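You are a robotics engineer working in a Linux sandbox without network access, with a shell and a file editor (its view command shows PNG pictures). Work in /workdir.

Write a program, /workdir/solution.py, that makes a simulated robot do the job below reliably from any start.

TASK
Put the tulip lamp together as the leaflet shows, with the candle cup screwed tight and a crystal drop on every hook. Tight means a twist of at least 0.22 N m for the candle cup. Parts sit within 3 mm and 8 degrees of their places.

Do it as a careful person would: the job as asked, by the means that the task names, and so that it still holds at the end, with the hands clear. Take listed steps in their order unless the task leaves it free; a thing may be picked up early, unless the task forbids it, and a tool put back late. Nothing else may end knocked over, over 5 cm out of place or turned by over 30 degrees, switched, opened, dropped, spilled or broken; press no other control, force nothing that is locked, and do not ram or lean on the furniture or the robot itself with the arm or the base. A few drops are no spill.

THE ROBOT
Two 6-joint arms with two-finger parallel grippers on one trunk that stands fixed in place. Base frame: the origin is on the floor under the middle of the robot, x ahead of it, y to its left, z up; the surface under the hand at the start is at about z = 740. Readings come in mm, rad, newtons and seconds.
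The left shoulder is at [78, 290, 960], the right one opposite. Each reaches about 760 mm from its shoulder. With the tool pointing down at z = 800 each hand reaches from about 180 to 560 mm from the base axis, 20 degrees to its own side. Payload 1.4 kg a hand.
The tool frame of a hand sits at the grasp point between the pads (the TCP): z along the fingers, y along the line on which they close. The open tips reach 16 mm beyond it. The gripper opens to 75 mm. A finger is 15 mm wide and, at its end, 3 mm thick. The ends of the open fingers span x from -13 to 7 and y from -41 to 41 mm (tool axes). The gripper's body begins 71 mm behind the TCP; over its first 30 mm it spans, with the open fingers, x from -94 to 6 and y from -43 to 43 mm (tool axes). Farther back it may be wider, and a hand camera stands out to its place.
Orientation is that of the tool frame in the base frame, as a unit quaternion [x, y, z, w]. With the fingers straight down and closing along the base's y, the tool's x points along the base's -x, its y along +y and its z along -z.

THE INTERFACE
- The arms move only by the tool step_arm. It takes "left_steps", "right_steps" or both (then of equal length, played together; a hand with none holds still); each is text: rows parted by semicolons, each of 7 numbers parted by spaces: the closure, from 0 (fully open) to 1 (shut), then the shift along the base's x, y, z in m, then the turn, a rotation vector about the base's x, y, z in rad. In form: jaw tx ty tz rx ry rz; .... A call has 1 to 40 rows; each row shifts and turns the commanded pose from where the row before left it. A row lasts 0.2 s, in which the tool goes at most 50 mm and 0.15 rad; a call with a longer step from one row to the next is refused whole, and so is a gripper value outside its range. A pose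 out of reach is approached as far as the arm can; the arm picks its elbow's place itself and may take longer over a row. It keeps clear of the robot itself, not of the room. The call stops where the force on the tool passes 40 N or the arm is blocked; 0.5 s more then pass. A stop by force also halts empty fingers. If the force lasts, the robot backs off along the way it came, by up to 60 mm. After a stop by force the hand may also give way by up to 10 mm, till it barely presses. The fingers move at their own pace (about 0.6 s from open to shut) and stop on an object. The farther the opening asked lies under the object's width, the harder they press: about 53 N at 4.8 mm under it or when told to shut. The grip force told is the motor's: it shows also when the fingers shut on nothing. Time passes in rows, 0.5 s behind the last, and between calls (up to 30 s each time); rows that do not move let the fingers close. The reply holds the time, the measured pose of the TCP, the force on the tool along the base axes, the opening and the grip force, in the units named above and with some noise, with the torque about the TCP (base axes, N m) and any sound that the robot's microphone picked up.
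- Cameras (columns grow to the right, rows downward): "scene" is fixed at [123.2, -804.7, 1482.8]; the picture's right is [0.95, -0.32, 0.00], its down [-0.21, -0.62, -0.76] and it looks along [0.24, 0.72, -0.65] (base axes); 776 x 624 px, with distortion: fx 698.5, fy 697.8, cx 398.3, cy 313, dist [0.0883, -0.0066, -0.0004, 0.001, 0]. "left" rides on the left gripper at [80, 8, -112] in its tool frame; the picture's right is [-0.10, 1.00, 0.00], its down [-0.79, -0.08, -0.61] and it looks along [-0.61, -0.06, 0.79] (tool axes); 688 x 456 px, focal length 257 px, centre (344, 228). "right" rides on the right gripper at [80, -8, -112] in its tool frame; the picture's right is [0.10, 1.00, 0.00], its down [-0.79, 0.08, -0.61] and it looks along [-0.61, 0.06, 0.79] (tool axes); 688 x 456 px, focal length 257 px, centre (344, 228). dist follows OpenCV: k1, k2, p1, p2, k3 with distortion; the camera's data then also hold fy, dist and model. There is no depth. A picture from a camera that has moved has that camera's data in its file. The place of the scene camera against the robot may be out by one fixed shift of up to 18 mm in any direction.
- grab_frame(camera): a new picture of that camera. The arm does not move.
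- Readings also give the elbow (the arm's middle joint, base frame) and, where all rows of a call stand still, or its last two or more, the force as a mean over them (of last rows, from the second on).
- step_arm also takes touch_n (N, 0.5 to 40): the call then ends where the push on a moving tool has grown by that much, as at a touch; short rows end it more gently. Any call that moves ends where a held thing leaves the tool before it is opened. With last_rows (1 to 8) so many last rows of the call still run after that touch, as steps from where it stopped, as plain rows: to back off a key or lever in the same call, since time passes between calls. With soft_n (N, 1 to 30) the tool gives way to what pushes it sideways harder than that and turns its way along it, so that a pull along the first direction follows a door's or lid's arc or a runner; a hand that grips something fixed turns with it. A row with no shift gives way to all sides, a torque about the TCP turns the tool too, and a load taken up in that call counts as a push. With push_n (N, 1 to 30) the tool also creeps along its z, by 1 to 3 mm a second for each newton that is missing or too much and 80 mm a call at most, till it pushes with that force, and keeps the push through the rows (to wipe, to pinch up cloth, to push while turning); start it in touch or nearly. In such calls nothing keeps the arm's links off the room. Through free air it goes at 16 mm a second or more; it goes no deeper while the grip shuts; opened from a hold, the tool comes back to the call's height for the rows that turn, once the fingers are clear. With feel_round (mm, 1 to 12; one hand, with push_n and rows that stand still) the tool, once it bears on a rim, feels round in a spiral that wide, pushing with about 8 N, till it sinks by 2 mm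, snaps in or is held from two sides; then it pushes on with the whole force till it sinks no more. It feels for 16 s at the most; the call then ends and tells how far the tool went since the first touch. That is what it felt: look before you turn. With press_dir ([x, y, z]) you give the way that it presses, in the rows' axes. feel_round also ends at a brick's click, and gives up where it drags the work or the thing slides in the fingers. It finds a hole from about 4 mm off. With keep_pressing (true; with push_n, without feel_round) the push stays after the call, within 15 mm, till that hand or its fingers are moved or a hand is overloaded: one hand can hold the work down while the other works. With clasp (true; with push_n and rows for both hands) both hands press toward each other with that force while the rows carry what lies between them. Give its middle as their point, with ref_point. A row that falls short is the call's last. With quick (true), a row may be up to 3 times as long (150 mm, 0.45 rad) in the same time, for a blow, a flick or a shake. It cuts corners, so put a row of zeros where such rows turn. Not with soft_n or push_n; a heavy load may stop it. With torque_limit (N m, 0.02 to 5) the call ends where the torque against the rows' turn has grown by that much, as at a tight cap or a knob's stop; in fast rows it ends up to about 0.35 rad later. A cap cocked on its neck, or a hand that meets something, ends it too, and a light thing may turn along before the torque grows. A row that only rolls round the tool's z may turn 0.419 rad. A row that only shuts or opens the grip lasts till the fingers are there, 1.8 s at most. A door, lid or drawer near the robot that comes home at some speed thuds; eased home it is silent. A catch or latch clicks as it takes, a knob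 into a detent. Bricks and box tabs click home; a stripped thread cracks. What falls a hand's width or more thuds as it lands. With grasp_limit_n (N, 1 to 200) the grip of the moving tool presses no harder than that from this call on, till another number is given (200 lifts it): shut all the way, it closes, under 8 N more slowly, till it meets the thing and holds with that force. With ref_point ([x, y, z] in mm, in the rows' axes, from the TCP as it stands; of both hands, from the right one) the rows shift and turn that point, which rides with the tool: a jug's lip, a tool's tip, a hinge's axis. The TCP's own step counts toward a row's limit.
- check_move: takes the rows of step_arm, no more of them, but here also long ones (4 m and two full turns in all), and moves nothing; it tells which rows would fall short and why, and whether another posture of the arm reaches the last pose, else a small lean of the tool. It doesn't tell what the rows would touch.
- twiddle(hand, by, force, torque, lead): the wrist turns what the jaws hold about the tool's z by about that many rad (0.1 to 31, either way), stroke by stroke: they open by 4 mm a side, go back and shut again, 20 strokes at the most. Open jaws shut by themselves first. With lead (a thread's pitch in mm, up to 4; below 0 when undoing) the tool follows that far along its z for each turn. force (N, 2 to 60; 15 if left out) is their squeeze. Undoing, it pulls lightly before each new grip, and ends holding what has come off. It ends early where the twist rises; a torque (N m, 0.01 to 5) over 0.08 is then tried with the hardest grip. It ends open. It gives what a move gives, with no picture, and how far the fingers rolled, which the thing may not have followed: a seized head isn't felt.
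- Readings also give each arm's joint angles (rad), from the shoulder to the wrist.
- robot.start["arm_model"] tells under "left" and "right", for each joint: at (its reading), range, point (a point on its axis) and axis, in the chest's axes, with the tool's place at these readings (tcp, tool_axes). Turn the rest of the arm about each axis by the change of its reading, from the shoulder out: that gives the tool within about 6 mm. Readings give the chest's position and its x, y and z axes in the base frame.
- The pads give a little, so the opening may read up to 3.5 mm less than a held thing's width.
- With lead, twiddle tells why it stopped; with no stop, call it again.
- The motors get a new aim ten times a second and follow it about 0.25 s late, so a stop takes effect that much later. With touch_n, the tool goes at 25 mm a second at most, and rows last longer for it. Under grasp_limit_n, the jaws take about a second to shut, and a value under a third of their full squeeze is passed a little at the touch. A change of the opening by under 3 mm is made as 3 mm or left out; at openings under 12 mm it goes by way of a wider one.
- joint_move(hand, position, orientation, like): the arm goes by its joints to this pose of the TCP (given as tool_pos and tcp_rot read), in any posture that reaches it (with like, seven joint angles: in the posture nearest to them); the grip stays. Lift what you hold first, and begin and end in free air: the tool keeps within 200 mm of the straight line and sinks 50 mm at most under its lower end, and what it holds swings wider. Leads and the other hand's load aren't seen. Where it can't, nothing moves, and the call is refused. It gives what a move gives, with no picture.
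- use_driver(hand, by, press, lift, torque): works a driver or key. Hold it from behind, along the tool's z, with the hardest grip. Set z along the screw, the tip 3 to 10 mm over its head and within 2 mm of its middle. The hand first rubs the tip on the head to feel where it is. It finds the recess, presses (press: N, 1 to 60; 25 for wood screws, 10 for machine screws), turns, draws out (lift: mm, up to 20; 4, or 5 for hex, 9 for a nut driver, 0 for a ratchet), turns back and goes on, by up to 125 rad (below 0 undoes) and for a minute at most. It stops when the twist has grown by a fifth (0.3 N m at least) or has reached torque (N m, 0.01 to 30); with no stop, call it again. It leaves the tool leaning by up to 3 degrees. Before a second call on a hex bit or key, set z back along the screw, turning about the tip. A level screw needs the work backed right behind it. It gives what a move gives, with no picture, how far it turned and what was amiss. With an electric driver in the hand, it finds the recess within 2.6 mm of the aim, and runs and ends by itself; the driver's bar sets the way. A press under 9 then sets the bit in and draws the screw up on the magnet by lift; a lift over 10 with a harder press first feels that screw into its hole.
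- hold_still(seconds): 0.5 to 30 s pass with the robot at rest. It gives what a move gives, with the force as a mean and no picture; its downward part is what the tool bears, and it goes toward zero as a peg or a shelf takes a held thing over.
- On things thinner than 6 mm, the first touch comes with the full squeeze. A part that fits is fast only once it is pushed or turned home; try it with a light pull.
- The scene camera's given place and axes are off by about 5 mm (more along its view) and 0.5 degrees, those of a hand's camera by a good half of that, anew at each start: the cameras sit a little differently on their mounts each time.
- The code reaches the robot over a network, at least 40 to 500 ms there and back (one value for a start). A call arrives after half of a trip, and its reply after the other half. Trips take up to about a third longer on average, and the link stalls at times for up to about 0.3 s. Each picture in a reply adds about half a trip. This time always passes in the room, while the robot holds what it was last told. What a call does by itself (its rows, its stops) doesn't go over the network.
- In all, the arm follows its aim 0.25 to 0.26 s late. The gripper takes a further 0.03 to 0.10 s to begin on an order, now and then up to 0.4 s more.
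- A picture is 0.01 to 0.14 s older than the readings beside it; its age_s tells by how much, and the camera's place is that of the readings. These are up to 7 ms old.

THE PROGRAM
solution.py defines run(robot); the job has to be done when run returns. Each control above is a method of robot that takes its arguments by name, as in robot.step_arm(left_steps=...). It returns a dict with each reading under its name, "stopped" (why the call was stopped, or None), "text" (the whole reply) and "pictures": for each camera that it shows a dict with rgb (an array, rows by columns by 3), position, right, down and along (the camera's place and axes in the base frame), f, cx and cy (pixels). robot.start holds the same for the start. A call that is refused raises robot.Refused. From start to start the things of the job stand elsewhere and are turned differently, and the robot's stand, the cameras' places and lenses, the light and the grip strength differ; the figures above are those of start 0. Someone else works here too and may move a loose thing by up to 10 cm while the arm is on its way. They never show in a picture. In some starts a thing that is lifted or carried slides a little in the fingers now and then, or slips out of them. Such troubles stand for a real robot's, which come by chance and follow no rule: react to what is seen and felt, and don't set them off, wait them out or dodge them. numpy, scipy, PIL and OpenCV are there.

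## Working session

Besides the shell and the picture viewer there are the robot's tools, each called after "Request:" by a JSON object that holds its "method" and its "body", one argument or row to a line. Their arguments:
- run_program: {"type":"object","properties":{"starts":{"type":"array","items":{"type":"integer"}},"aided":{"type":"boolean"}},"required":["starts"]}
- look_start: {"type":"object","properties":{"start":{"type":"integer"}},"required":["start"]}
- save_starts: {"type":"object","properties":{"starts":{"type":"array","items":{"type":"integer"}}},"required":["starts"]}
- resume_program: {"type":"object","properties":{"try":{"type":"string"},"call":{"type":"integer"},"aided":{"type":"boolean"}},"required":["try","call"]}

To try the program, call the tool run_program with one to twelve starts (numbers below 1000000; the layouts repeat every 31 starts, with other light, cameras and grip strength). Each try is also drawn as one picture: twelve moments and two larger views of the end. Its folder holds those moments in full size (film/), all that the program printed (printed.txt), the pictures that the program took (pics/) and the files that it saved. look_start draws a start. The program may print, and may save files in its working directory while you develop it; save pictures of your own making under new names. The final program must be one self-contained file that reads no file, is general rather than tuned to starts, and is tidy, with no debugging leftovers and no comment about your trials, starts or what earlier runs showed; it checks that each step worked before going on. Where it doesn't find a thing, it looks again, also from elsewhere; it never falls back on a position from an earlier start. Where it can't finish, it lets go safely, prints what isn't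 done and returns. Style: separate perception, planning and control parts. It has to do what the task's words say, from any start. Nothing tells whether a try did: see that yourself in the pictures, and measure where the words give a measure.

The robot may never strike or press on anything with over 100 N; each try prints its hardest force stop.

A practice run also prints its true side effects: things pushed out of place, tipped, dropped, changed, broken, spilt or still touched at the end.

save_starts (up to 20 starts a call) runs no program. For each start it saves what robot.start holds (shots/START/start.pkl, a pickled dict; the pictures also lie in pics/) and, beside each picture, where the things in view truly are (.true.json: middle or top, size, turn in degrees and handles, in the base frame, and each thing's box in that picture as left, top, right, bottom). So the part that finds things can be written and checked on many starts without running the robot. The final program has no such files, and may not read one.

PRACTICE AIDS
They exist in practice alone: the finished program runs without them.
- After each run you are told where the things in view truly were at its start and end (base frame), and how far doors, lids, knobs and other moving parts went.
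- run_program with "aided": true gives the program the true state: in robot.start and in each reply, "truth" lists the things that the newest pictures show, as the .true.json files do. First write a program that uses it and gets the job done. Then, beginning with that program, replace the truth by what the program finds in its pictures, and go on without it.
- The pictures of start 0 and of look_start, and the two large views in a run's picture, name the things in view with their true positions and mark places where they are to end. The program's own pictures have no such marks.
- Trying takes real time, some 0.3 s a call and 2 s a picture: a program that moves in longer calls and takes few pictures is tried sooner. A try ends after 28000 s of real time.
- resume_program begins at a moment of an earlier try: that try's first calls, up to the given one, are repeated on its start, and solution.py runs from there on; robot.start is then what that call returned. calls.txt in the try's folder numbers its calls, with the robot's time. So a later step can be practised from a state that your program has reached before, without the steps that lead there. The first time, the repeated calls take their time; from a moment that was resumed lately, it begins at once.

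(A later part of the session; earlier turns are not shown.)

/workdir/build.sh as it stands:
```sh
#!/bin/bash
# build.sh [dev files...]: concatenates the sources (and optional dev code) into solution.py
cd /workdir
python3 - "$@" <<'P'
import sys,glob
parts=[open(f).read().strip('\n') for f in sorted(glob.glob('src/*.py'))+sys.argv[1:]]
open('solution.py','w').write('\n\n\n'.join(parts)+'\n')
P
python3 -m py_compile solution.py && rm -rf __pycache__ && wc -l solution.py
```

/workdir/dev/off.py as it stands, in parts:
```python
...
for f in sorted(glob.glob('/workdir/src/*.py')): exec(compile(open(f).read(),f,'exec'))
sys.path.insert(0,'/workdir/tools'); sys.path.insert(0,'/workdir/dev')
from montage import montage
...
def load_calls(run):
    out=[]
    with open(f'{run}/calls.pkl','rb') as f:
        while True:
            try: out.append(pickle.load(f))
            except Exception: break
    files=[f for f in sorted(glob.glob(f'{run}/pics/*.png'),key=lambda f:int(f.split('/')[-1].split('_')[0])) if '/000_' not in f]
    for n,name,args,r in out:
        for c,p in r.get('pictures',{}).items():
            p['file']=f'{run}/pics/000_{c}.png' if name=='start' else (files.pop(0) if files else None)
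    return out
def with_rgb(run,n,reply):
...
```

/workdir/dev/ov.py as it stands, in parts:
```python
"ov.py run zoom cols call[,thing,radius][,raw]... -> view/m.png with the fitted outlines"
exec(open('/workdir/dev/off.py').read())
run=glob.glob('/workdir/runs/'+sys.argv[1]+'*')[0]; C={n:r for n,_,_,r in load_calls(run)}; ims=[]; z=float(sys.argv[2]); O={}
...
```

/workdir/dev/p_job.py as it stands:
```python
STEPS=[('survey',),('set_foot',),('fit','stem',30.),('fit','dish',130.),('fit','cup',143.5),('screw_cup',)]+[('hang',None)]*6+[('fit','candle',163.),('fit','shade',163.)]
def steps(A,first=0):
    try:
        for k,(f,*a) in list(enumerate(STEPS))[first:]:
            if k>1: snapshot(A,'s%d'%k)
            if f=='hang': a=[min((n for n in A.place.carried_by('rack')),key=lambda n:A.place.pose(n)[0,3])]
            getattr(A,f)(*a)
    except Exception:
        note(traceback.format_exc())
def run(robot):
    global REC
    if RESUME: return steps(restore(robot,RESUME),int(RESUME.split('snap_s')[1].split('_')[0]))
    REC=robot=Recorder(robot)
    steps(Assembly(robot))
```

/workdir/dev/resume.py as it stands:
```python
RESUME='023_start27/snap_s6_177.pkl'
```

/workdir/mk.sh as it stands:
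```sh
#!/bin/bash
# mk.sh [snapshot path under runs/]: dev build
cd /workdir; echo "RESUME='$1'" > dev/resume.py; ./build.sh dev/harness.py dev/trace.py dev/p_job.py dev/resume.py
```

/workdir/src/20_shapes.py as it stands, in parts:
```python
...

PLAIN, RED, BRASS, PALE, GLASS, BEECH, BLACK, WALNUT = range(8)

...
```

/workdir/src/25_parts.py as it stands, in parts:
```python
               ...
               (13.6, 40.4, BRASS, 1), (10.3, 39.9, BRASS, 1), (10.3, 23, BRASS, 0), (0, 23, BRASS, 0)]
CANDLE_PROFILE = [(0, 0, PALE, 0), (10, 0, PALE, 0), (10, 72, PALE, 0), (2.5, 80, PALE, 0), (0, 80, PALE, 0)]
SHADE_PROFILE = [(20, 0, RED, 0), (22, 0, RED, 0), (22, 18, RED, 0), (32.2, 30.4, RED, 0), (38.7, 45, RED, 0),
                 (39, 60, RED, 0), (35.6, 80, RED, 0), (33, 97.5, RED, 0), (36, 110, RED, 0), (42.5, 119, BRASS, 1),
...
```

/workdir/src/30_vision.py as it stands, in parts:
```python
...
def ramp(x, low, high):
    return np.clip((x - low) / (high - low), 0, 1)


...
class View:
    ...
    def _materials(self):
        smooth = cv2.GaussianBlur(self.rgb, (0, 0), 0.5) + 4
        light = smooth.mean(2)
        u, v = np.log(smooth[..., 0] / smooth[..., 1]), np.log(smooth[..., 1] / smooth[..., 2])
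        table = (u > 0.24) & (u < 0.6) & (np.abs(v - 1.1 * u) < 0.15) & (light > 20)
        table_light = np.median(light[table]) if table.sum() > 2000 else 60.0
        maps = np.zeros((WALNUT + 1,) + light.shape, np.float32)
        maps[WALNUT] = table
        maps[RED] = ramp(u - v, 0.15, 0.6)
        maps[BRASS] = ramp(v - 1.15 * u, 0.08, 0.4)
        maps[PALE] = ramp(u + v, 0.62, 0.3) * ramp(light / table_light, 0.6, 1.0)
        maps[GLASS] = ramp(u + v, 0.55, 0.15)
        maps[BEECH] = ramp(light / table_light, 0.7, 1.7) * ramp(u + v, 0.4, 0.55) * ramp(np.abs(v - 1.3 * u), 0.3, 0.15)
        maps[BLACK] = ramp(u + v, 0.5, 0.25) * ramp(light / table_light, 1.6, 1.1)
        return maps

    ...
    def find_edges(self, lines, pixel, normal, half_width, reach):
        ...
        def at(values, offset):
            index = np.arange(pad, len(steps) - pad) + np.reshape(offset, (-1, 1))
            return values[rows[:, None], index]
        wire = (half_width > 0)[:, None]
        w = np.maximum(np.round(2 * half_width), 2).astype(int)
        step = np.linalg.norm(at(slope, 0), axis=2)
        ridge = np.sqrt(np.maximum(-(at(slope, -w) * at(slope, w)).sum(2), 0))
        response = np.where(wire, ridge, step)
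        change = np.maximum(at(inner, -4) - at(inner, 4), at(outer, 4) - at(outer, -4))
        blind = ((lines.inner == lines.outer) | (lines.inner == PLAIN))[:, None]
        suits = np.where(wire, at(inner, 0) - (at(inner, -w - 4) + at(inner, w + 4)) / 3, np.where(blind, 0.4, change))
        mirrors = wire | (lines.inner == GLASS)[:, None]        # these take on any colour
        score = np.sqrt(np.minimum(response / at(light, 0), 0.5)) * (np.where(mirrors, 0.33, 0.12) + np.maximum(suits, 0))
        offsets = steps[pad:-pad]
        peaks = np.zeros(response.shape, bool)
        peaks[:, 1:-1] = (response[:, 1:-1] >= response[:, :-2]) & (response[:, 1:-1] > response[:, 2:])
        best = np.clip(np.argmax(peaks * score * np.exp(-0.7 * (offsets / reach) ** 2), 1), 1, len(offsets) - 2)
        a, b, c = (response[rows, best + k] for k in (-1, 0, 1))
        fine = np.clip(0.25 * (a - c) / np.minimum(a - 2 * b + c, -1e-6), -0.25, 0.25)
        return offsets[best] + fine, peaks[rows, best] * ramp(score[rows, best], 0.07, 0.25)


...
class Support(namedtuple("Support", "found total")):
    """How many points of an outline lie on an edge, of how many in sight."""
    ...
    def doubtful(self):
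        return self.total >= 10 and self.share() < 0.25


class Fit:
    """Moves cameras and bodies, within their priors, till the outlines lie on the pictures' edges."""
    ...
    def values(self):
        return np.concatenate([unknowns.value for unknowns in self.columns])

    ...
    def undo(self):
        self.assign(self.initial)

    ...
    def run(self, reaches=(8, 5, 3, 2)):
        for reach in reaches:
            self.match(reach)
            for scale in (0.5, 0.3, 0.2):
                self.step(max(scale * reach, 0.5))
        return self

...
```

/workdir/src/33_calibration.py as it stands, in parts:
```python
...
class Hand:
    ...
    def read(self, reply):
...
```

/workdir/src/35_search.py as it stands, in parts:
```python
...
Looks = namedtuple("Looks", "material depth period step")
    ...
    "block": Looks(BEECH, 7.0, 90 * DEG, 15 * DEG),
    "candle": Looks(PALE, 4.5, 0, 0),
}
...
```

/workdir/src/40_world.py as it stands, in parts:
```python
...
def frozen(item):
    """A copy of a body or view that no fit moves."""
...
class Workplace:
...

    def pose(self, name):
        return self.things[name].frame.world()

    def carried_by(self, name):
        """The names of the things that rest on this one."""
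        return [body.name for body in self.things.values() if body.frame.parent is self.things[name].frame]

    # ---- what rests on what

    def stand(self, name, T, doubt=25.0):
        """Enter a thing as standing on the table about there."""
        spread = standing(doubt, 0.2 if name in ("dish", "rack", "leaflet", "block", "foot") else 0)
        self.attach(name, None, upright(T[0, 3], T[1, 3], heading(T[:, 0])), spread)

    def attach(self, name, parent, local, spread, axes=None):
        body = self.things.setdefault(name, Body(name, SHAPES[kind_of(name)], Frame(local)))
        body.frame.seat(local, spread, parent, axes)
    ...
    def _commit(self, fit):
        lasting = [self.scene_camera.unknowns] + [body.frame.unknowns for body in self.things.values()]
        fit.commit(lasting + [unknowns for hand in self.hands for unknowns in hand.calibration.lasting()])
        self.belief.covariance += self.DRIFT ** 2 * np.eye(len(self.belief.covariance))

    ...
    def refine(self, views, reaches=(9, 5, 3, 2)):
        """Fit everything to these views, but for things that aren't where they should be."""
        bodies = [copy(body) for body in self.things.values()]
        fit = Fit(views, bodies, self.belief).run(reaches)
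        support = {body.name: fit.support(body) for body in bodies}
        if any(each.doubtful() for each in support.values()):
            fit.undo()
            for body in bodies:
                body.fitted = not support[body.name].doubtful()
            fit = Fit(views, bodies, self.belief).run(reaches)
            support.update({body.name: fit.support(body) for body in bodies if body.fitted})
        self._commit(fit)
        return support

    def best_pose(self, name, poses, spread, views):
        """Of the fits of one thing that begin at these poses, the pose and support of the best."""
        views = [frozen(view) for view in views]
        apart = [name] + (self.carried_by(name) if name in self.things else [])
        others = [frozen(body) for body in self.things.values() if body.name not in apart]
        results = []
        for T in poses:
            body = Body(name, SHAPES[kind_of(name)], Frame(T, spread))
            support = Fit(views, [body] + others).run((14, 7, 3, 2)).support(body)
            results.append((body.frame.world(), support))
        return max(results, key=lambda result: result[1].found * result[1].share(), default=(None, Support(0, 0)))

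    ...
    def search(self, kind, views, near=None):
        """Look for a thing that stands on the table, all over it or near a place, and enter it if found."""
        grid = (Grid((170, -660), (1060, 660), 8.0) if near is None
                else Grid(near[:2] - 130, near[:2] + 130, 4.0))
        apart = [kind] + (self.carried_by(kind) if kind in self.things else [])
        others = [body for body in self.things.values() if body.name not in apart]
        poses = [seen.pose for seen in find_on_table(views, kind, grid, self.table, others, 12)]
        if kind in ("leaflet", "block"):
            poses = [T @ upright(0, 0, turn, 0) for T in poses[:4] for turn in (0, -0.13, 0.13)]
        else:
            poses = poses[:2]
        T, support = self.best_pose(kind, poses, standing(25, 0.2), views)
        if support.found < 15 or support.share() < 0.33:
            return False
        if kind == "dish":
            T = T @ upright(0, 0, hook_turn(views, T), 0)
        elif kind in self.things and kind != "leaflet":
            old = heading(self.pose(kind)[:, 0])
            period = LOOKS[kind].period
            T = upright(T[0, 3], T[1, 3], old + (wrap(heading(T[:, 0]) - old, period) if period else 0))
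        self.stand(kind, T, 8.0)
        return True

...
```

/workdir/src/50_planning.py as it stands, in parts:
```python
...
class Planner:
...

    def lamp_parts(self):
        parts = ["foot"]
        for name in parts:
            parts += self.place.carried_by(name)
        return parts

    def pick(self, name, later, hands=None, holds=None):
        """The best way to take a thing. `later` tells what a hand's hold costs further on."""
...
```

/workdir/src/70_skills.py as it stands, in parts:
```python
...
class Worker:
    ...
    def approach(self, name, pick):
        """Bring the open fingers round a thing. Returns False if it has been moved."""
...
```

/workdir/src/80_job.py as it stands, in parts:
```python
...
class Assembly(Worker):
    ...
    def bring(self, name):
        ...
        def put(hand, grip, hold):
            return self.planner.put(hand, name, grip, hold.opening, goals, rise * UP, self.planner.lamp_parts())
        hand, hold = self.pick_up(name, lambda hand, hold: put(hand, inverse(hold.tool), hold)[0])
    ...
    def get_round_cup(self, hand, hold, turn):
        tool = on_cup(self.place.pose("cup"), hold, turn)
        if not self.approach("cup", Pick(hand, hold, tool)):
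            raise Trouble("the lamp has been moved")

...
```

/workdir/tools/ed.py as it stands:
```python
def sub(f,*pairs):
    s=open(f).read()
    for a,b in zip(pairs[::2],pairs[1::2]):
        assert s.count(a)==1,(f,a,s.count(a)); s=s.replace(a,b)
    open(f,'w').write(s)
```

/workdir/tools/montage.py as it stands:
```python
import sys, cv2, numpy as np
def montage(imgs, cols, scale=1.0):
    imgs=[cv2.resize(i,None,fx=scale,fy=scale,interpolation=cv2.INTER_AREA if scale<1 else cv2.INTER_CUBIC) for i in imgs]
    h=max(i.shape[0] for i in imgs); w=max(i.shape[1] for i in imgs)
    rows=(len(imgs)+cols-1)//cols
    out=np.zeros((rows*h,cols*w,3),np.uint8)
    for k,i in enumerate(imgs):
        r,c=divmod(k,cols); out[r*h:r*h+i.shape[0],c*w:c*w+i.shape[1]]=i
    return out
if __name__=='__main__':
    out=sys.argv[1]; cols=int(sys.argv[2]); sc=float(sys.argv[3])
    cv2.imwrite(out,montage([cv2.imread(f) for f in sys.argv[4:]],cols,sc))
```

```bash
cd /workdir && W=150 tools/lg 026_start27 400 follow look trim watch let_go park| tail -42
```

```text
 231   479s   16c    turning ('left', 'tilt 0 start 365 stroke 60')
 231   479s   16c    get_round_cup L Hold 6.37
 231   479s   16c     approach cup Pick(left,tilt0 az5)
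 241   505s   17c    release_cup L Hold -1.05
 244   510s   17c  pick_up drop 3 
 244   510s   18c   approach drop 3 Pick(right,tilt57 az-25)
 272   559s   23c hang drop 4
 272   559s   24c  present_hook L drop 4 Hold
 272   559s   24c  pick_up drop 4 
 272   559s   25c   approach drop 4 Pick(left,tilt57 az-36)
 299   609s   29c hang drop 2
 299   609s   29c  present_hook R drop 2 Hold
 299   609s   30c   turn_lamp 1.05
 299   609s   30c    turning ('left', 'tilt 0 start 360 stroke 60')
 299   609s   30c    get_round_cup L Hold 6.28
 299   609s   30c     approach cup Pick(left,tilt0 az-0)
 309   635s   31c    release_cup L Hold -1.05
 312   639s   31c  pick_up drop 2 
 312   639s   32c   approach drop 2 Pick(right,tilt56 az-26)
 338   684s   38c hang drop 1
 338   684s   38c  present_hook L drop 1 Hold
 338   684s   39c   turn_lamp 3.14
 338   684s   39c    turning ('left', 'tilt 0 start 425 stroke 180')
 338   684s   39c    get_round_cup L Hold 7.42
 338   684s   39c     approach cup Pick(left,tilt0 az65)
 342   697s   40c     !! get_round_cup the lamp has been moved
 342   697s   40c    !! turn_lamp the lamp has been moved
 342   697s   40c   !! present_hook the lamp has been moved
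 342   697s   40c  !! hang the lamp has been moved
 342   697s   40c Traceback (most recent call last):
  File "solution.py", line 2332, in steps
    getattr(A,f)(*a)
  File "solution.py", line 2183, in hang
    self.present_hook(pick.hand, name, pick.hold)
  File "solution.py", line 2176, in present_hook
    self.turn_lamp(np.argmax(gains - np.arange(36) / 30) * step)
  File "solution.py", line 2151, in turn_lamp
    self.get_round_cup(hand, hold, start)
  File "solution.py", line 2094, in get_round_cup
    raise Trouble("the lamp has been moved")
<run_path>.Trouble: the lamp has been moved
```

View /workdir/runs/026_start27/film.png

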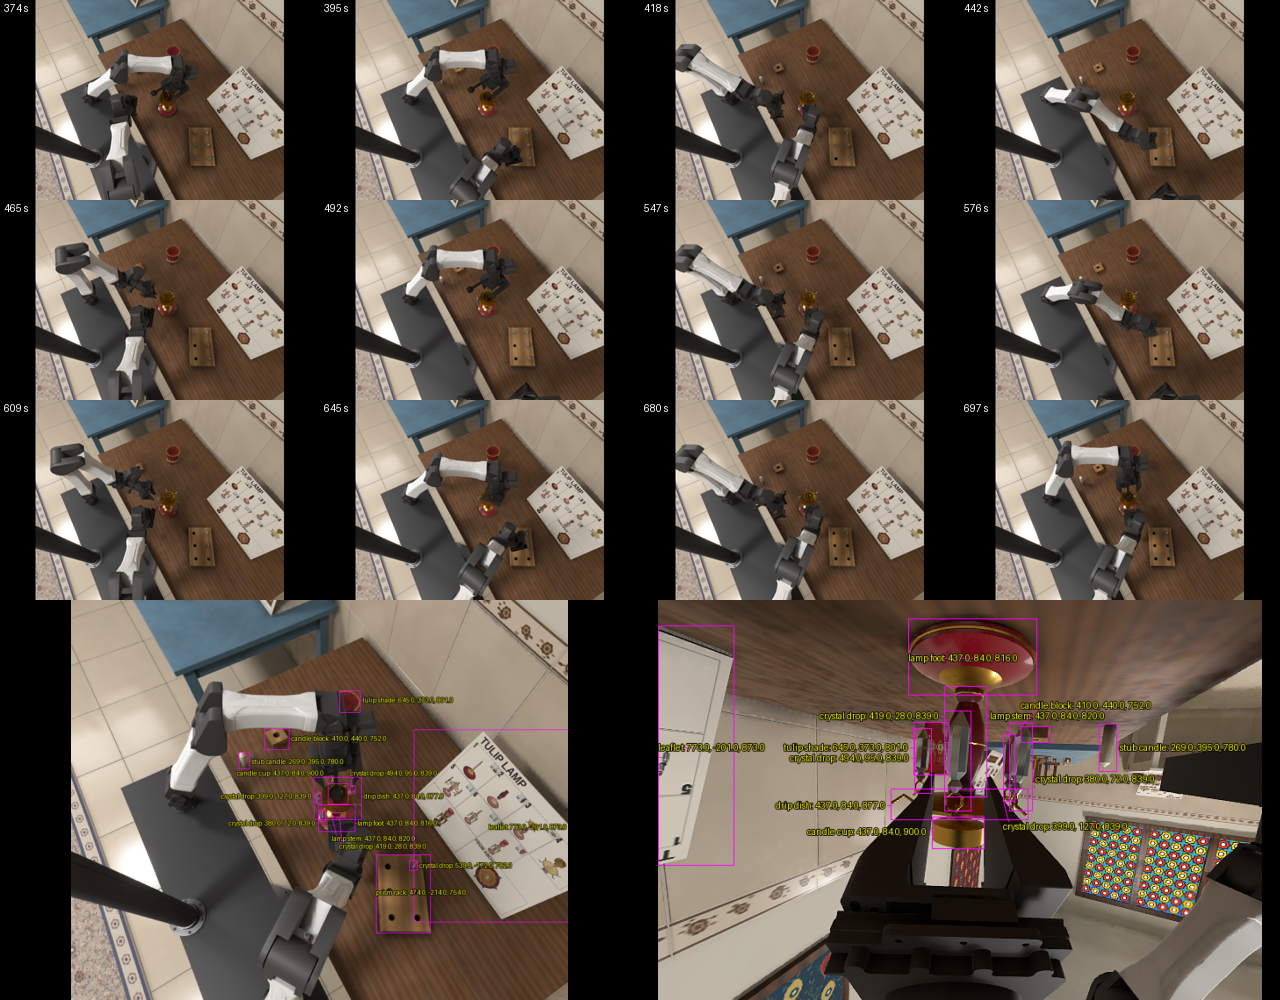

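```bash
cd /workdir && cat > /tmp/e.py <<'E'
import sys; sys.path.insert(0,'/workdir/tools')
from ed import sub
sub('src/40_world.py',
'''    # ---- what rests on what
''','''    def family(self, name):
        """The names of a thing and of all that it bears."""
        names = [name]
        for each in names:
            names += self.carried_by(each) if each in self.things else []
        return names

    # ---- what rests on what
''',
'''        """Fit everything to these views, but for things that aren't where they should be."""
        bodies = [copy(body) for body in self.things.values()]
        fit = Fit(views, bodies, self.belief).run(reaches)
        support = {body.name: fit.support(body) for body in bodies}
        if any(each.doubtful() for each in support.values()):
            fit.undo()
            for body in bodies:
                body.fitted = not support[body.name].doubtful()
            fit = Fit(views, bodies, self.belief).run(reaches)
            support.update({body.name: fit.support(body) for body in bodies if body.fitted})
        self._commit(fit)
        return support
''','''        """Fit everything to these views, but for things that aren't where they should be.

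        Returns the support of each thing together with what it bears.
        """
        bodies = [copy(body) for body in self.things.values()]
        fit = Fit(views, bodies, self.belief).run(reaches)
        own = {body.name: fit.support(body) for body in bodies}

        def whole(name):
            return Support(*np.sum([own[each] for each in self.family(name)], axis=0))
        astray = [each for name in own if whole(name).doubtful() for each in self.family(name)]
        if astray:
            fit.undo()
            for body in bodies:
                body.fitted = body.name not in astray
            fit = Fit(views, bodies, self.belief).run(reaches)
            own.update({body.name: fit.support(body) for body in bodies if body.fitted})
        self._commit(fit)
        return {name: whole(name) for name in own}
''',
'''        apart = [name] + (self.carried_by(name) if name in self.things else [])
        others = [frozen(body) for body in self.things.values() if body.name not in apart]
''','''        others = [frozen(body) for body in self.things.values() if body.name not in self.family(name)]
''',
'''        apart = [kind] + (self.carried_by(kind) if kind in self.things else [])
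        others = [body for body in self.things.values() if body.name not in apart]
''','''        others = [body for body in self.things.values() if body.name not in self.family(kind)]
''')
sub('src/50_planning.py','''    def lamp_parts(self):
        parts = ["foot"]
        for name in parts:
            parts += self.place.carried_by(name)
        return parts

''','')
sub('src/80_job.py','self.planner.lamp_parts()','self.place.family("foot")','self.approach("cup", Pick','self.approach("foot", Pick')
E
python3 /tmp/e.py && ls runs/026_start27/snap* && ./mk.sh 026_start27/snap_s11_338.pkl
```

```text
runs/026_start27/snap_s10_299.pkl
runs/026_start27/snap_s11_338.pkl
runs/026_start27/snap_s6_177.pkl
runs/026_start27/snap_s7_204.pkl
runs/026_start27/snap_s8_231.pkl
runs/026_start27/snap_s9_272.pkl
2348 solution.py
```

Request:
{"method": "resume_program", "body": {
  "try": "026_start27",
  "call": 338,
  "aided": true
}}

```text
start 27: the program ran to its end; ended at 806 s after 64 calls; force stops 0; side effects: none; picture: runs/027_start27/film.png
truly, at the start (base frame, mm): lamp foot middle [483.0, 5.0, 816.0], turned 88.0 degrees; lamp stem middle [467.0, 171.0, 790.0], turned -31.0 degrees; drip dish middle [301.0, 69.0, 747.0], turned 39.0 degrees; crystal drop middle [480.0, -137.0, 782.0], turned -30.0 degrees; crystal drop middle [444.0, -197.0, 782.0], turned -30.0 degrees; crystal drop middle [409.0, -257.0, 782.0], turned -30.0 degrees; crystal drop middle [540.0, -172.0, 782.0], turned -30.0 degrees; crystal drop middle [505.0, -232.0, 782.0], turned -30.0 degrees; crystal drop middle [469.0, -293.0, 782.0], turned -30.0 degrees; stub candle middle [269.0, 395.0, 780.0], turned -68.0 degrees; tulip shade middle [645.0, 373.0, 801.0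], turned 77.0 degrees; candle cup middle [353.0, 223.0, 760.0], turned 93.0 degrees; prism rack middle [475.0, -215.0, 754.0], turned -120.0 degrees; candle block middle [410.0, 440.0, 752.0], turned -90.0 degrees
truly, at the end (base frame, mm): lamp foot middle [436.0, 79.0, 816.0], turned -21.0 degrees; lamp stem middle [435.0, 79.0, 820.0], turned -143.0 degrees; drip dish middle [435.0, 79.0, 877.0], turned -49.0 degrees; crystal drop middle [416.0, 25.0, 839.0], turned 74.0 degrees; crystal drop middle [378.0, 68.0, 839.0], turned 15.0 degrees; crystal drop middle [473.0, 36.0, 839.0], turned 132.0 degrees; crystal drop middle [398.0, 124.0, 839.0], turned -49.0 degrees; crystal drop middle [454.0, 134.0, 839.0], turned -109.0 degrees; crystal drop middle [492.0, 91.0, 839.0], turned -168.0 degrees; stub candle middle [269.0, 395.0, 780.0], turned -68.0 degrees; tulip shade middle [645.0, 373.0, 801.0], turned 77.0 degrees; candle cup middle [436.0, 79.0, 900.0], turned -8.0 degrees; candle block middle [410.0, 440.0, 752.0], turned -90.0 degrees; prism rack middle [473.0, -214.0, 754.0], turned -120.0 degrees
```

```bash
cd /workdir && W=210 tools/lg 027_start27 400 follow park | sed 's/| drop . eye r5[78].*//' | tail -60
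```

```text
 338     0s    1c hang drop 1
 338     0s    1c  present_hook L drop 1 Hold
 338     0s    1c   turn_lamp 3.14
 338     0s    2c    turning ('left', 'tilt 0 start 425 stroke 180')
 338     0s    2c    get_round_cup L Hold 7.42
 338     0s    2c     approach foot Pick(left,tilt0 az65)
 341   693s    3c      look L fo:62/933 di:73/597 cu:39/236 ca:25/37 
 343   696s    3c      look L fo:63/960 di:71/546 cu:55/285 ca:12/36 dr2:59/166 dr3:83/175 
 347   702s    3c      trim L True 0.44
 350   716s    3c    release_cup L Hold -3.14
 353   720s    4c  pick_up drop 1 
 353   720s    4c   approach drop 1 Pick(left,tilt57 az-37)
 357   732s    5c    look L ra:74/327 le:28/144 dr1:80/160 
 359   735s    5c    look L ra:85/337 le:23/105 dr1:81/179 
 360   738s    5c    trim L True 1.50
 363   742s    5c   look L dr1:72/248 | drop 1 eye r270.8 side-89.5 z-31.2 lean1.2 c[ 101.2 -250.9] z33.3 TRUE c[ 101. -250.] z33.0 t1 ft0
 364   750s    5c  watch L arr [..2]
 367   755s    7c  look LR fo:64/2050 di:69/1413 ra:32/72 le:32/140 dr1:77/295 dr2:79/275 dr3:62/167 dr4:79/256 dr5:71/364 | drop 1 eye r90.8 side0.9 z12.7 lean0.8 c[-60.1  68.5] z75.3 TRUE c[-62.  69.] z74.0 t
 370   758s    8c  look LR fo:66/2154 di:72/1492 le:31/142 dr1:77/293 dr2:79/286 dr3:65/163 dr4:80/297 dr5:77/387 | drop 1 eye r78.2 side-1.4 z14.7 lean1.3 c[-49.6  59.6] z77.3 TRUE c[-51.  60.] z76.0 t3 ft0
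 371   761s    8c  trim L True 1.05
 374   764s    8c  look LR fo:65/2185 di:71/1499 le:31/145 dr1:74/292 dr2:76/303 dr3:67/154 dr4:77/294 dr5:77/393 
 375   767s    8c  let_go L Hold dish [..6]
 380   771s    9c  look LR fo:67/2457 di:72/1772 dr1:74/387 dr2:71/265 dr4:78/254 dr5:81/365 
 380   771s    9c fit candle 163.00
 380   771s    9c  bring candle
 380   771s    9c   pick_up candle 
 380   771s    9c    approach candle Pick(left,tilt35 az98)
 383   780s   10c     look L ca:27/94 
 384   782s   10c    approach candle Pick(left,tilt35 az98)
 387   785s   10c     look L ca:31/94 
 388   787s   11c    approach candle Pick(left,tilt35 az98)
 391   790s   11c     look L  
 392   792s   11c    approach candle Pick(left,tilt35 az98)
 395   795s   11c     look L  
 396   797s   12c    approach candle Pick(left,tilt35 az98)
 399   800s   12c     look L  
 401   803s   12c     look L ca:13/112 
 402   806s   12c    !! pick_up the candle couldn't be taken
 402   806s   12c   !! bring the candle couldn't be taken
 402   806s   12c  !! fit the candle couldn't be taken
 402   806s   12c Traceback (most recent call last):
  File "solution.py", line 2338, in steps
    getattr(A,f)(*a)
  File "solution.py", line 2083, in fit
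    hand, hold, turn = self.bring(name)
  File "solution.py", line 2051, in bring
    hand, hold = self.pick_up(name, lambda hand, hold: put(hand, inverse(hold.tool), hold)[0])
  File "solution.py", line 1939, in pick_up
    raise Trouble(f"the {name} couldn't be taken")
<run_path>.Trouble: the candle couldn't be taken
```

```bash
cd /workdir && python3 dev/ov.py 027_start27 2.5 3 383,candle,90,raw 383,candle,90 401,candle,90
```

```text
(no output)
```

View /workdir/view/m.png

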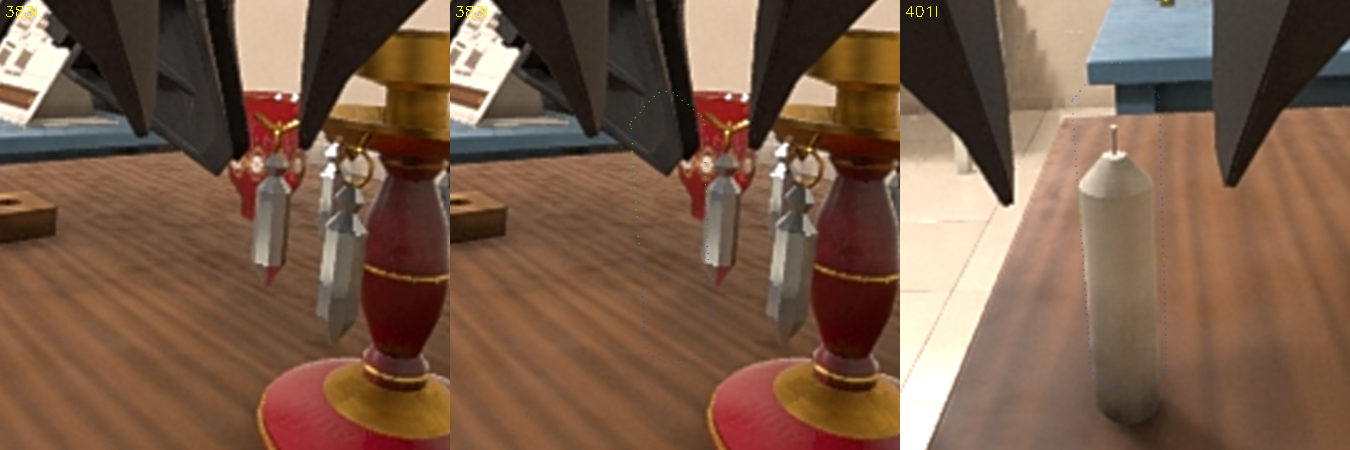

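```bash
cd /workdir && cat > /tmp/e.py <<'E'
import sys; sys.path.insert(0,'/workdir/tools')
from ed import sub
sub('dev/off.py','''    for n,name,args,r in out:
        for c,p in r.get('pictures',{}).items():
            p['file']=f'{run}/pics/000_{c}.png' if name=='start' else (files.pop(0) if files else None)
''','''    for n,name,args,r in out[::-1]:
        for c,p in r.get('pictures',{}).items():
            p['file']=f'{run}/pics/000_{c}.png' if name=='start' else (files.pop() if files else None)
''')
E
python3 /tmp/e.py; ls runs/027_start27/pics/*.png | wc -l; python3 -c "
exec(open('/workdir/dev/off.py').read())
print(sum(c[1]=='grab_frame' for c in load_calls('runs/027_start27')))"; python3 dev/ov.py 027_start27 2.5 3 383,candle,90,raw 383,candle,90 401,candle,90
```

```text
21
20
```

View /workdir/view/m.png

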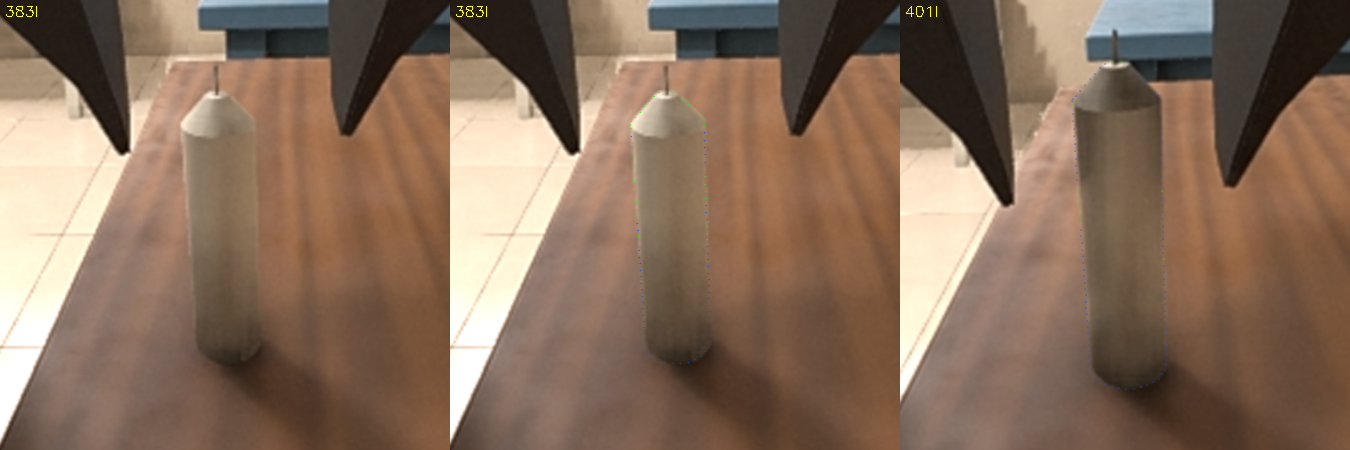

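```bash
cd /workdir && cat dev/t_sur.py; cat > dev/t1.py <<'E'
exec(open('/workdir/dev/off.py').read())
def uv(px):
    s=px.reshape(-1,3).astype(float)+4; return np.median(np.log(s[:,0]/s[:,1])).round(2),np.median(np.log(s[:,1]/s[:,2])).round(2),np.median(s.mean(1)).round()
for s in range(0,31,2):
  for c in ('scene','left'):
    im=cv2.imread(f'shots/{s}/pics/000_{c}.png')[...,::-1]; sm=im.astype(float)+4
    u,v=np.log(sm[...,0]/sm[...,1]),np.log(sm[...,1]/sm[...,2]); tb=(u>.24)&(u<.6)&(abs(v-1.1*u)<.15)&(sm.mean(2)>20)
    for t in json.load(open(f'shots/{s}/pics/000_{c}.true.json'))['things']:
        if t['name']=='stub candle':
            l,tp,r,b=t['box']; x,y=(l+r)//2,(tp+b)//2
            if c=='left': print(s,c,*uv(im[y-2:y+3,x-1:x+2]),'| table',*uv(im[tb]))
C={n:r for n,_,_,r in load_calls('runs/027_start27')}; im=cv2.imread(C[401]['pictures']['left']['file'])[...,::-1]
for y in range(150,290,25): print(y,[tuple(map(float,uv(im[y-1:y+2,x-1:x+2]))) for x in (310,330,345,380)])
E
python3 dev/t1.py
```

```text
exec(open('/workdir/dev/off.py').read())
for run in sorted(glob.glob(sys.argv[1])):
    t0=time.time(); s=int(run.split('start')[1]); W,V=replay_survey(run); W.survey(V); fit=Fit(V,list(W.things.values())); fit.match(2); sup={k:fit.support(b) for k,b in W.things.items()}; E,sh,th=gauge_errors(W,s)
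    print('%2d %4.1fs'%(s,time.time()-t0),sh.round(0),'%.1f'%th,' '.join('%s %s%s %d%%'%(k[:2],'%.1f'%E[k][0] if k in E else '?','/%.0f'%wrap(E[k][1],60) if k in('dish','rack','leaflet') and k in E else '',100*sup[k].share()) if k in sup else k+' NONE' for k in LOOKS),'dr',[int(100*sup[k].share()) for k in sup if 'drop' in k])
    if len(sys.argv)>2: cv2.imwrite('view/m.png',montage([draw(v,fit,z=2) for v in V if v.name in sys.argv[2:]],2,.7))
0 left 0.16 0.21 93.0 | table 0.33 0.39 71.0Traceback (most recent call last):
  File "/workdir/dev/t1.py", line 10, in <module>
    l,tp,r,b=t['box']; x,y=(l+r)//2,(tp+b)//2
             ~^^^^^^^
KeyError: 'box'
```

```bash
cd /workdir && sed -i "s/if t\['name'\]=='stub candle':/if t['name']=='stub candle' and 'box' in t:/" dev/t1.py && python3 dev/t1.py
```

```text
0 left 0.16 0.21 93.0 | table 0.33 0.39 71.0
4 left 0.07 0.1 137.0 | table 0.31 0.32 71.0
6 left 0.08 0.13 130.0 | table 0.33 0.36 62.0
8 left 0.11 0.16 125.0 | table 0.34 0.35 71.0
10 left 0.05 0.1 184.0 | table 0.31 0.34 79.0
12 left 0.07 0.08 114.0 | table 0.3 0.32 77.0
14 left 0.1 0.15 146.0 | table 0.33 0.35 88.0
16 left 0.07 0.08 111.0 | table 0.31 0.31 79.0
18 left 0.06 0.12 117.0 | table 0.31 0.36 70.0
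20 left 0.13 0.19 99.0 | table 0.33 0.35 70.0
22 left 0.04 0.09 147.0 | table 0.31 0.31 69.0
24 left 0.14 0.23 94.0 | table 0.31 0.35 75.0
28 left 0.09 0.16 137.0 | table 0.34 0.37 72.0
150 [(0.29, 0.27, 83.0), (0.21, 0.26, 67.0), (0.17, 0.21, 67.0), (0.2, 0.12, 101.0)]
175 [(0.35, 0.33, 91.0), (0.21, 0.25, 79.0), (0.18, 0.23, 74.0), (0.21, 0.13, 106.0)]
200 [(0.32, 0.3, 100.0), (0.2, 0.26, 76.0), (0.17, 0.23, 79.0), (0.19, 0.12, 133.0)]
225 [(0.29, 0.26, 97.0), (0.2, 0.24, 71.0), (0.17, 0.24, 73.0), (0.15, 0.2, 107.0)]
250 [(-0.12, 0.0, 34.0), (-0.12, -0.03, 33.0), (0.09, 0.1, 154.0), (0.17, 0.22, 92.0)]
275 [(-0.11, -0.07, 141.0), (-0.1, -0.07, 147.0), (-0.06, -0.05, 156.0), (0.16, 0.23, 96.0)]
```

```bash
cd /workdir && cat > /tmp/e.py <<'E'
import sys; sys.path.insert(0,'/workdir/tools')
from ed import sub
sub('src/20_shapes.py','PLAIN, RED, BRASS, PALE, GLASS, BEECH, BLACK, WALNUT = range(8)','PLAIN, RED, BRASS, PALE, WAX, GLASS, BEECH, BLACK, WALNUT = range(9)')
s=open('src/25_parts.py').read(); a=s.index('CANDLE_PROFILE ='); b=s.index('SHADE_PROFILE =')
open('src/25_parts.py','w').write(s[:a]+s[a:b].replace('PALE','WAX')+s[b:])
sub('src/30_vision.py',
'''        maps[GLASS] =''','''        maps[WAX] = ramp(2 * u - v, 0.25, 0.13) * ramp(v, 0.45, 0.3) * ramp(light / table_light, 0.45, 0.9)
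        maps[GLASS] =''',
'''        mirrors = wire | (lines.inner == GLASS)[:, None]        # these take on any colour
        score = np.sqrt(np.minimum(response / at(light, 0), 0.5)) * (np.where(mirrors, 0.33, 0.12) + np.maximum(suits, 0))
''','''        unsure = np.where(wire | (lines.inner == GLASS)[:, None], 1, np.minimum(at(inner, -4), at(inner, 4)))
        score = np.sqrt(np.minimum(response / at(light, 0), 0.5)) * (0.12 + 0.2 * unsure + np.maximum(suits, 0))
''')
sub('src/35_search.py','Looks(PALE, 4.5','Looks(WAX, 4.5')
E
python3 /tmp/e.py; ls -d runs/01[0-4]*; python3 dev/t_sur.py 'runs/014_*' 2>&1 | cut -c1-200
```

```text
runs/010_start12
runs/010_start7
runs/011_start7
runs/012_start12
runs/013_start12
runs/014_start31
runs/014_start32
runs/014_start36
runs/014_start37
runs/014_start44
runs/014_start45
runs/014_start51
runs/014_start52
runs/014_start53
runs/014_start54
runs/014_start60
runs/014_start61
31 12.7s [-1. -6.] -0.3 fo 0.6 70% sh 0.3 58% di 0.8/-0 70% ra 0.6/0 76% le 1.4/-0 59% st 0.1 83% cu 0.3 86% bl 0.6 80% ca 0.3 80% dr [79, 79, 78, 78, 79, 80]
32 14.1s [-1. -1.] -0.3 fo 0.7 70% sh 0.5 61% di 0.2/0 75% ra 0.3/-0 77% le 2.2/-0 64% st 0.4 89% cu 0.8 83% bl 0.9 79% ca 0.4 96% dr [78, 78, 74, 73, 75, 76]
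36 13.7s [ 2. -4.] -0.3 fo 0.4 67% sh 0.4 54% di 0.0/-1 72% ra 1.3/-0 66% le ? 64% st 0.7 83% cu 1.0 86% bl 0.4 72% ca 0.3 90% dr [71, 70, 70, 71, 74, 69]
37 12.9s [7. 3.] 0.1 fo 0.5 65% sh 0.3 53% di 0.7/0 73% ra 0.6/0 78% le ? 69% st 0.5 85% cu 0.4 79% bl 0.1 82% ca 0.2 81% dr [70, 69, 71, 69, 70, 70]
44 13.2s [ 5. -1.] -0.2 fo 0.6 67% sh 0.4 53% di 0.5/0 75% ra 0.6/-0 74% le ? 73% st 0.7 89% cu 0.5 81% bl ? 76% ca 0.2 93% dr [71, 73, 76, 72, 73, 76]
45 12.7s [ 5. -0.] -0.5 fo 0.3 67% sh 0.7 62% di 0.6/-0 68% ra 0.2/-0 79% le 0.5/-0 58% st 0.7 79% cu 0.3 85% bl 0.6 79% ca 0.2 89% dr [79, 78, 78, 73, 79, 74]
51 13.0s [-1.  1.] 0.2 fo 0.4 70% sh 0.6 60% di 0.1/-0 72% ra 0.4/-0 77% le ? 63% st 0.2 83% cu 0.4 83% bl 1.3 77% ca 0.6 88% dr [79, 80, 79, 80, 79, 76]
52 12.6s [ 3. -4.] -0.3 fo 0.3 69% sh 0.9 54% di 0.5/-0 75% ra 0.9/-0 75% le 1.4/-0 65% st 0.3 80% cu 0.6 82% bl 0.4 80% ca 0.3 85% dr [75, 76, 73, 79, 75, 73]
53 13.0s [3. 1.] 0.1 fo 0.6 67% sh 0.7 54% di 0.5/-0 74% ra 0.9/-0 73% le 1.4/0 64% st 0.4 83% cu 0.1 81% bl 0.2 84% ca 0.4 95% dr [68, 74, 77, 67, 70, 70]
54 12.7s [14. -0.] -0.3 fo 0.3 64% sh 0.3 59% di 0.5/0 72% ra 0.5/-0 78% le 1.8/-0 61% st 0.0 86% cu 0.1 75% bl 0.4 78% ca 0.2 73% dr [74, 73, 78, 73, 75, 76]
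60 12.8s [ 9. -1.] -0.1 fo 0.6 63% sh 0.9 52% di 0.7/-0 68% ra 1.4/-0 64% le ? 67% st 0.9 74% cu 0.3 77% bl 0.6 72% ca 1.2 58% dr [61, 66, 63, 61, 61, 61]
61 13.6s [2. 1.] 0.1 fo 0.6 63% sh 0.5 52% di 0.2/0 78% ra 1.3/0 81% le ? 69% st 0.9 86% cu 0.0 87% bl 0.3 76% ca 0.2 94% dr [73, 76, 80, 73, 76, 77]
```

```bash
cd /workdir && ./mk.sh 027_start27/snap_s12_380.pkl
```

```text
2349 solution.py
```

Request:
{"method": "resume_program", "body": {
  "try": "027_start27",
  "call": 380,
  "aided": true
}}

```text
start 27: the program ran to its end; ended at 854 s after 47 calls; force stops 0; side effects: ll shade is still touched; picture: runs/028_start27/film.png
truly, at the start (base frame, mm): lamp foot middle [483.0, 5.0, 816.0], turned 88.0 degrees; lamp stem middle [467.0, 171.0, 790.0], turned -31.0 degrees; drip dish middle [301.0, 69.0, 747.0], turned 39.0 degrees; crystal drop middle [480.0, -137.0, 782.0], turned -30.0 degrees; crystal drop middle [444.0, -197.0, 782.0], turned -30.0 degrees; crystal drop middle [409.0, -257.0, 782.0], turned -30.0 degrees; crystal drop middle [540.0, -172.0, 782.0], turned -30.0 degrees; crystal drop middle [505.0, -232.0, 782.0], turned -30.0 degrees; crystal drop middle [469.0, -293.0, 782.0], turned -30.0 degrees; stub candle middle [269.0, 395.0, 780.0], turned -68.0 degrees; tulip shade middle [645.0, 373.0, 801.0], turned 77.0 degrees; candle cup middle [353.0, 223.0, 760.0], turned 93.0 degrees; prism rack middle [475.0, -215.0, 754.0], turned -120.0 degrees; candle block middle [410.0, 440.0, 752.0], turned -90.0 degrees
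truly, at the end (base frame, mm): lamp foot middle [436.0, 79.0, 816.0], turned -21.0 degrees; lamp stem middle [435.0, 79.0, 820.0], turned -143.0 degrees; drip dish middle [435.0, 79.0, 877.0], turned -49.0 degrees; crystal drop middle [416.0, 25.0, 839.0], turned 74.0 degrees; crystal drop middle [378.0, 68.0, 839.0], turned 15.0 degrees; crystal drop middle [473.0, 36.0, 839.0], turned 132.0 degrees; crystal drop middle [398.0, 123.0, 839.0], turned -49.0 degrees; crystal drop middle [454.0, 134.0, 839.0], turned -109.0 degrees; crystal drop middle [492.0, 91.0, 839.0], turned -168.0 degrees; stub candle middle [436.0, 79.0, 943.0], turned 165.0 degrees; tulip shade middle [647.0, 382.0, 824.0], turned 88.0 degrees; candle cup middle [436.0, 79.0, 900.0], turned -8.0 degrees; candle block middle [410.0, 440.0, 752.0], turned -90.0 degrees; prism rack middle [473.0, -214.0, 754.0], turned -120.0 degrees
```

```bash
cd /workdir && W=200 tools/lg 028_start27 400 park | sed 's/| drop . eye r5[78].*//; s/ dr[1-6]:[0-9/]*//g; s/ bias.*F\[/ F[/' | tail -70
```

```text
 380     0s    0c fit candle 163.00
 380     0s    0c  bring candle
 380     0s    0c   pick_up candle 
 380     0s    1c    approach candle Pick(left,tilt35 az98)
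 382   779s    1c     follow L miss[-4.1 -0.2  1.8] q[  5   4 -10  35   6  13] F[ 0 -1  1] 
 383   779s    1c     look L  
 384   782s    1c     follow L miss[-3.8 -1.4  0.4] q[  5   9 -12  36   1   8] F[ 0  0 -1] 
 385   782s    1c     look L  
 386   784s    1c     follow L miss[-4.6 -0.3 -1.1] q[-1  7 -3 18  1 -6] F[-1 -2  0] 
 389   788s    1c     trim L True 1.21
 391   794s    1c    follow L miss[ 1.7 -0.2  0.9] q[ 2 -1 -4  1 -1  0] F[ 0 -1 -1] 
 392   794s    1c    look L ca:52/91 | candle[-167.6  317.2   31.7] lean1.4 TRUE c[-168.  317.] z31.0 t0 ft0
 393   798s    2c    follow R miss[ 1.2 -1.3  0.3] q[-2  1 -2 -4  1 -5] F[0 0 0] 
 394   805s    2c   follow L miss[2.3 2.2 4.1] q[ -4 -17  15 -21   3 -12] F[-1  1 -2] 
 394   805s    2c   watch L [..4] [..2]
 395   810s    3c    follow R miss[-1.4 -0.4 -1.8] q[ 0  0  4  2 -2  2] F[-1  0  0] 
 395   810s    3c  enter candle L 2.79 8.00
 397   810s    4c   look LR fo:69/1736 sh:17/29 di:70/1167 cu:75/349 ca:55/114 | candle[ -3.4  -3.  196.8] lean0.8 TRUE c[-4. -3.] z195.0 t1 ft0
 398   813s    4c   follow L miss[ 0.2  1.  -2. ] q[ -1  -8  21 -22   0  -9] F[ 0 -1  0] 
 400   813s    5c   look LR fo:68/1766 sh:17/29 di:69/1202 cu:71/345 ca:58/114 | candle[ -0.8  -1.1 188.9] lean0.2 TRUE c[-2. -1.] z187.0 t1 ft0
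 405   822s    5c   trim L True 0.48
 407   822s    6c   look LR fo:69/1764 sh:19/35 di:70/1197 cu:74/348 ca:56/115 | candle[  0.9   0.3 189.1] lean0.7 TRUE c[0. 0.] z187.0 t1 ft0
 408   824s    6c   trim L True 0.21
 409   827s    6c   follow L miss[-0.5  0.7  1.3] q[-1 -4 -1  4 -1 -2] F[-2  1  0] 
 411   827s    7c   look LR fo:68/2004 sh:24/36 di:70/1377 cu:72/346 ca:56/72 | candle[ -0.3   0.4 170.3] lean2.3 TRUE c[ 0. -1.] z168.0 t2 ft0
 412   831s    7c  follow L miss[-1.3 -1.1 -3.7] q[  4   1  13 -13  -1  -6] F[ 2 -2  2] 
 412   831s    7c  let_go L Hold foot [..6]
 415   835s    7c   follow L miss[ 0.2 -0.4  4.8] q[  1 -11  -1  -2   0   1] F[0 1 0] 
 417   835s    8c  look LR fo:69/2119 sh:24/43 di:71/1389 cu:72/318 | candle[  0.3  -0.2 163.9] lean0.0 TRUE c[0. 0.] z163.0 t0 ft0 
 417   835s    8c fit shade 163.00
 417   835s    8c  bring shade
 417   835s    8c   pick_up shade 
 417   835s    8c    approach shade Pick(left,tilt34 az60)
 419   843s    8c     follow L miss[-1.2  0.6  0.1] q[ 0 -1 -5 13  7 -1] F[-1  0 -1] 
 420   843s    8c     look L sh:60/271 | candle[  0.4  -0.2 163.8] lean0.0 TRUE c[0. 0.] z163.0 t0 ft0 
 421   845s    8c     follow L miss[-0.7  0.1  3.5] q[-1 -6 -5 12 -3 -7] F[-1  0  0] 
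 422   845s    8c     look L sh:54/295 | candle[  0.4  -0.2 163.8] lean0.0 TRUE c[0. 0.] z163.0 t0 ft0 
 423   847s    8c     follow L miss[-1.4  1.4 -0.3] q[-4 -2  3  2 -1 -3] F[1 0 0] 
 424   848s    8c     trim L True 0.90
 426   854s    8c    follow L miss[ 6.5  1.9 10.9] q[  0 -10 -12 -13   1  -1] F[ 1  0 -2] 
 427   854s    9c    look L sh:1/251 | shade[148.  290.2  -9.7] lean2.1 TRUE c[211. 303.] z13.0 t10 ft0
 427   854s    9c    !! pick_up the shade slipped out
 427   854s    9c   !! bring the shade slipped out
 427   854s    9c  !! fit the shade slipped out
 427   854s    9c Traceback (most recent call last):
  File "solution.py", line 2339, in steps
    getattr(A,f)(*a)
  File "solution.py", line 2084, in fit
    hand, hold, turn = self.bring(name)
  File "solution.py", line 2052, in bring
    hand, hold = self.pick_up(name, lambda hand, hold: put(hand, inverse(hold.tool), hold)[0])
  File "solution.py", line 1939, in pick_up
    raise Trouble(f"the {name} slipped out")
<run_path>.Trouble: the shade slipped out
```

```bash
cd /workdir && grep jaws runs/028_start27/log.txt | tail -2; python3 dev/ov.py 028_start27 1.5 2 422 427,raw
```

```text
 418   838s    8c     jaws L (26,) -> 26.1
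 425   851s    8c    jaws L (0, 25) -> 2.3
```

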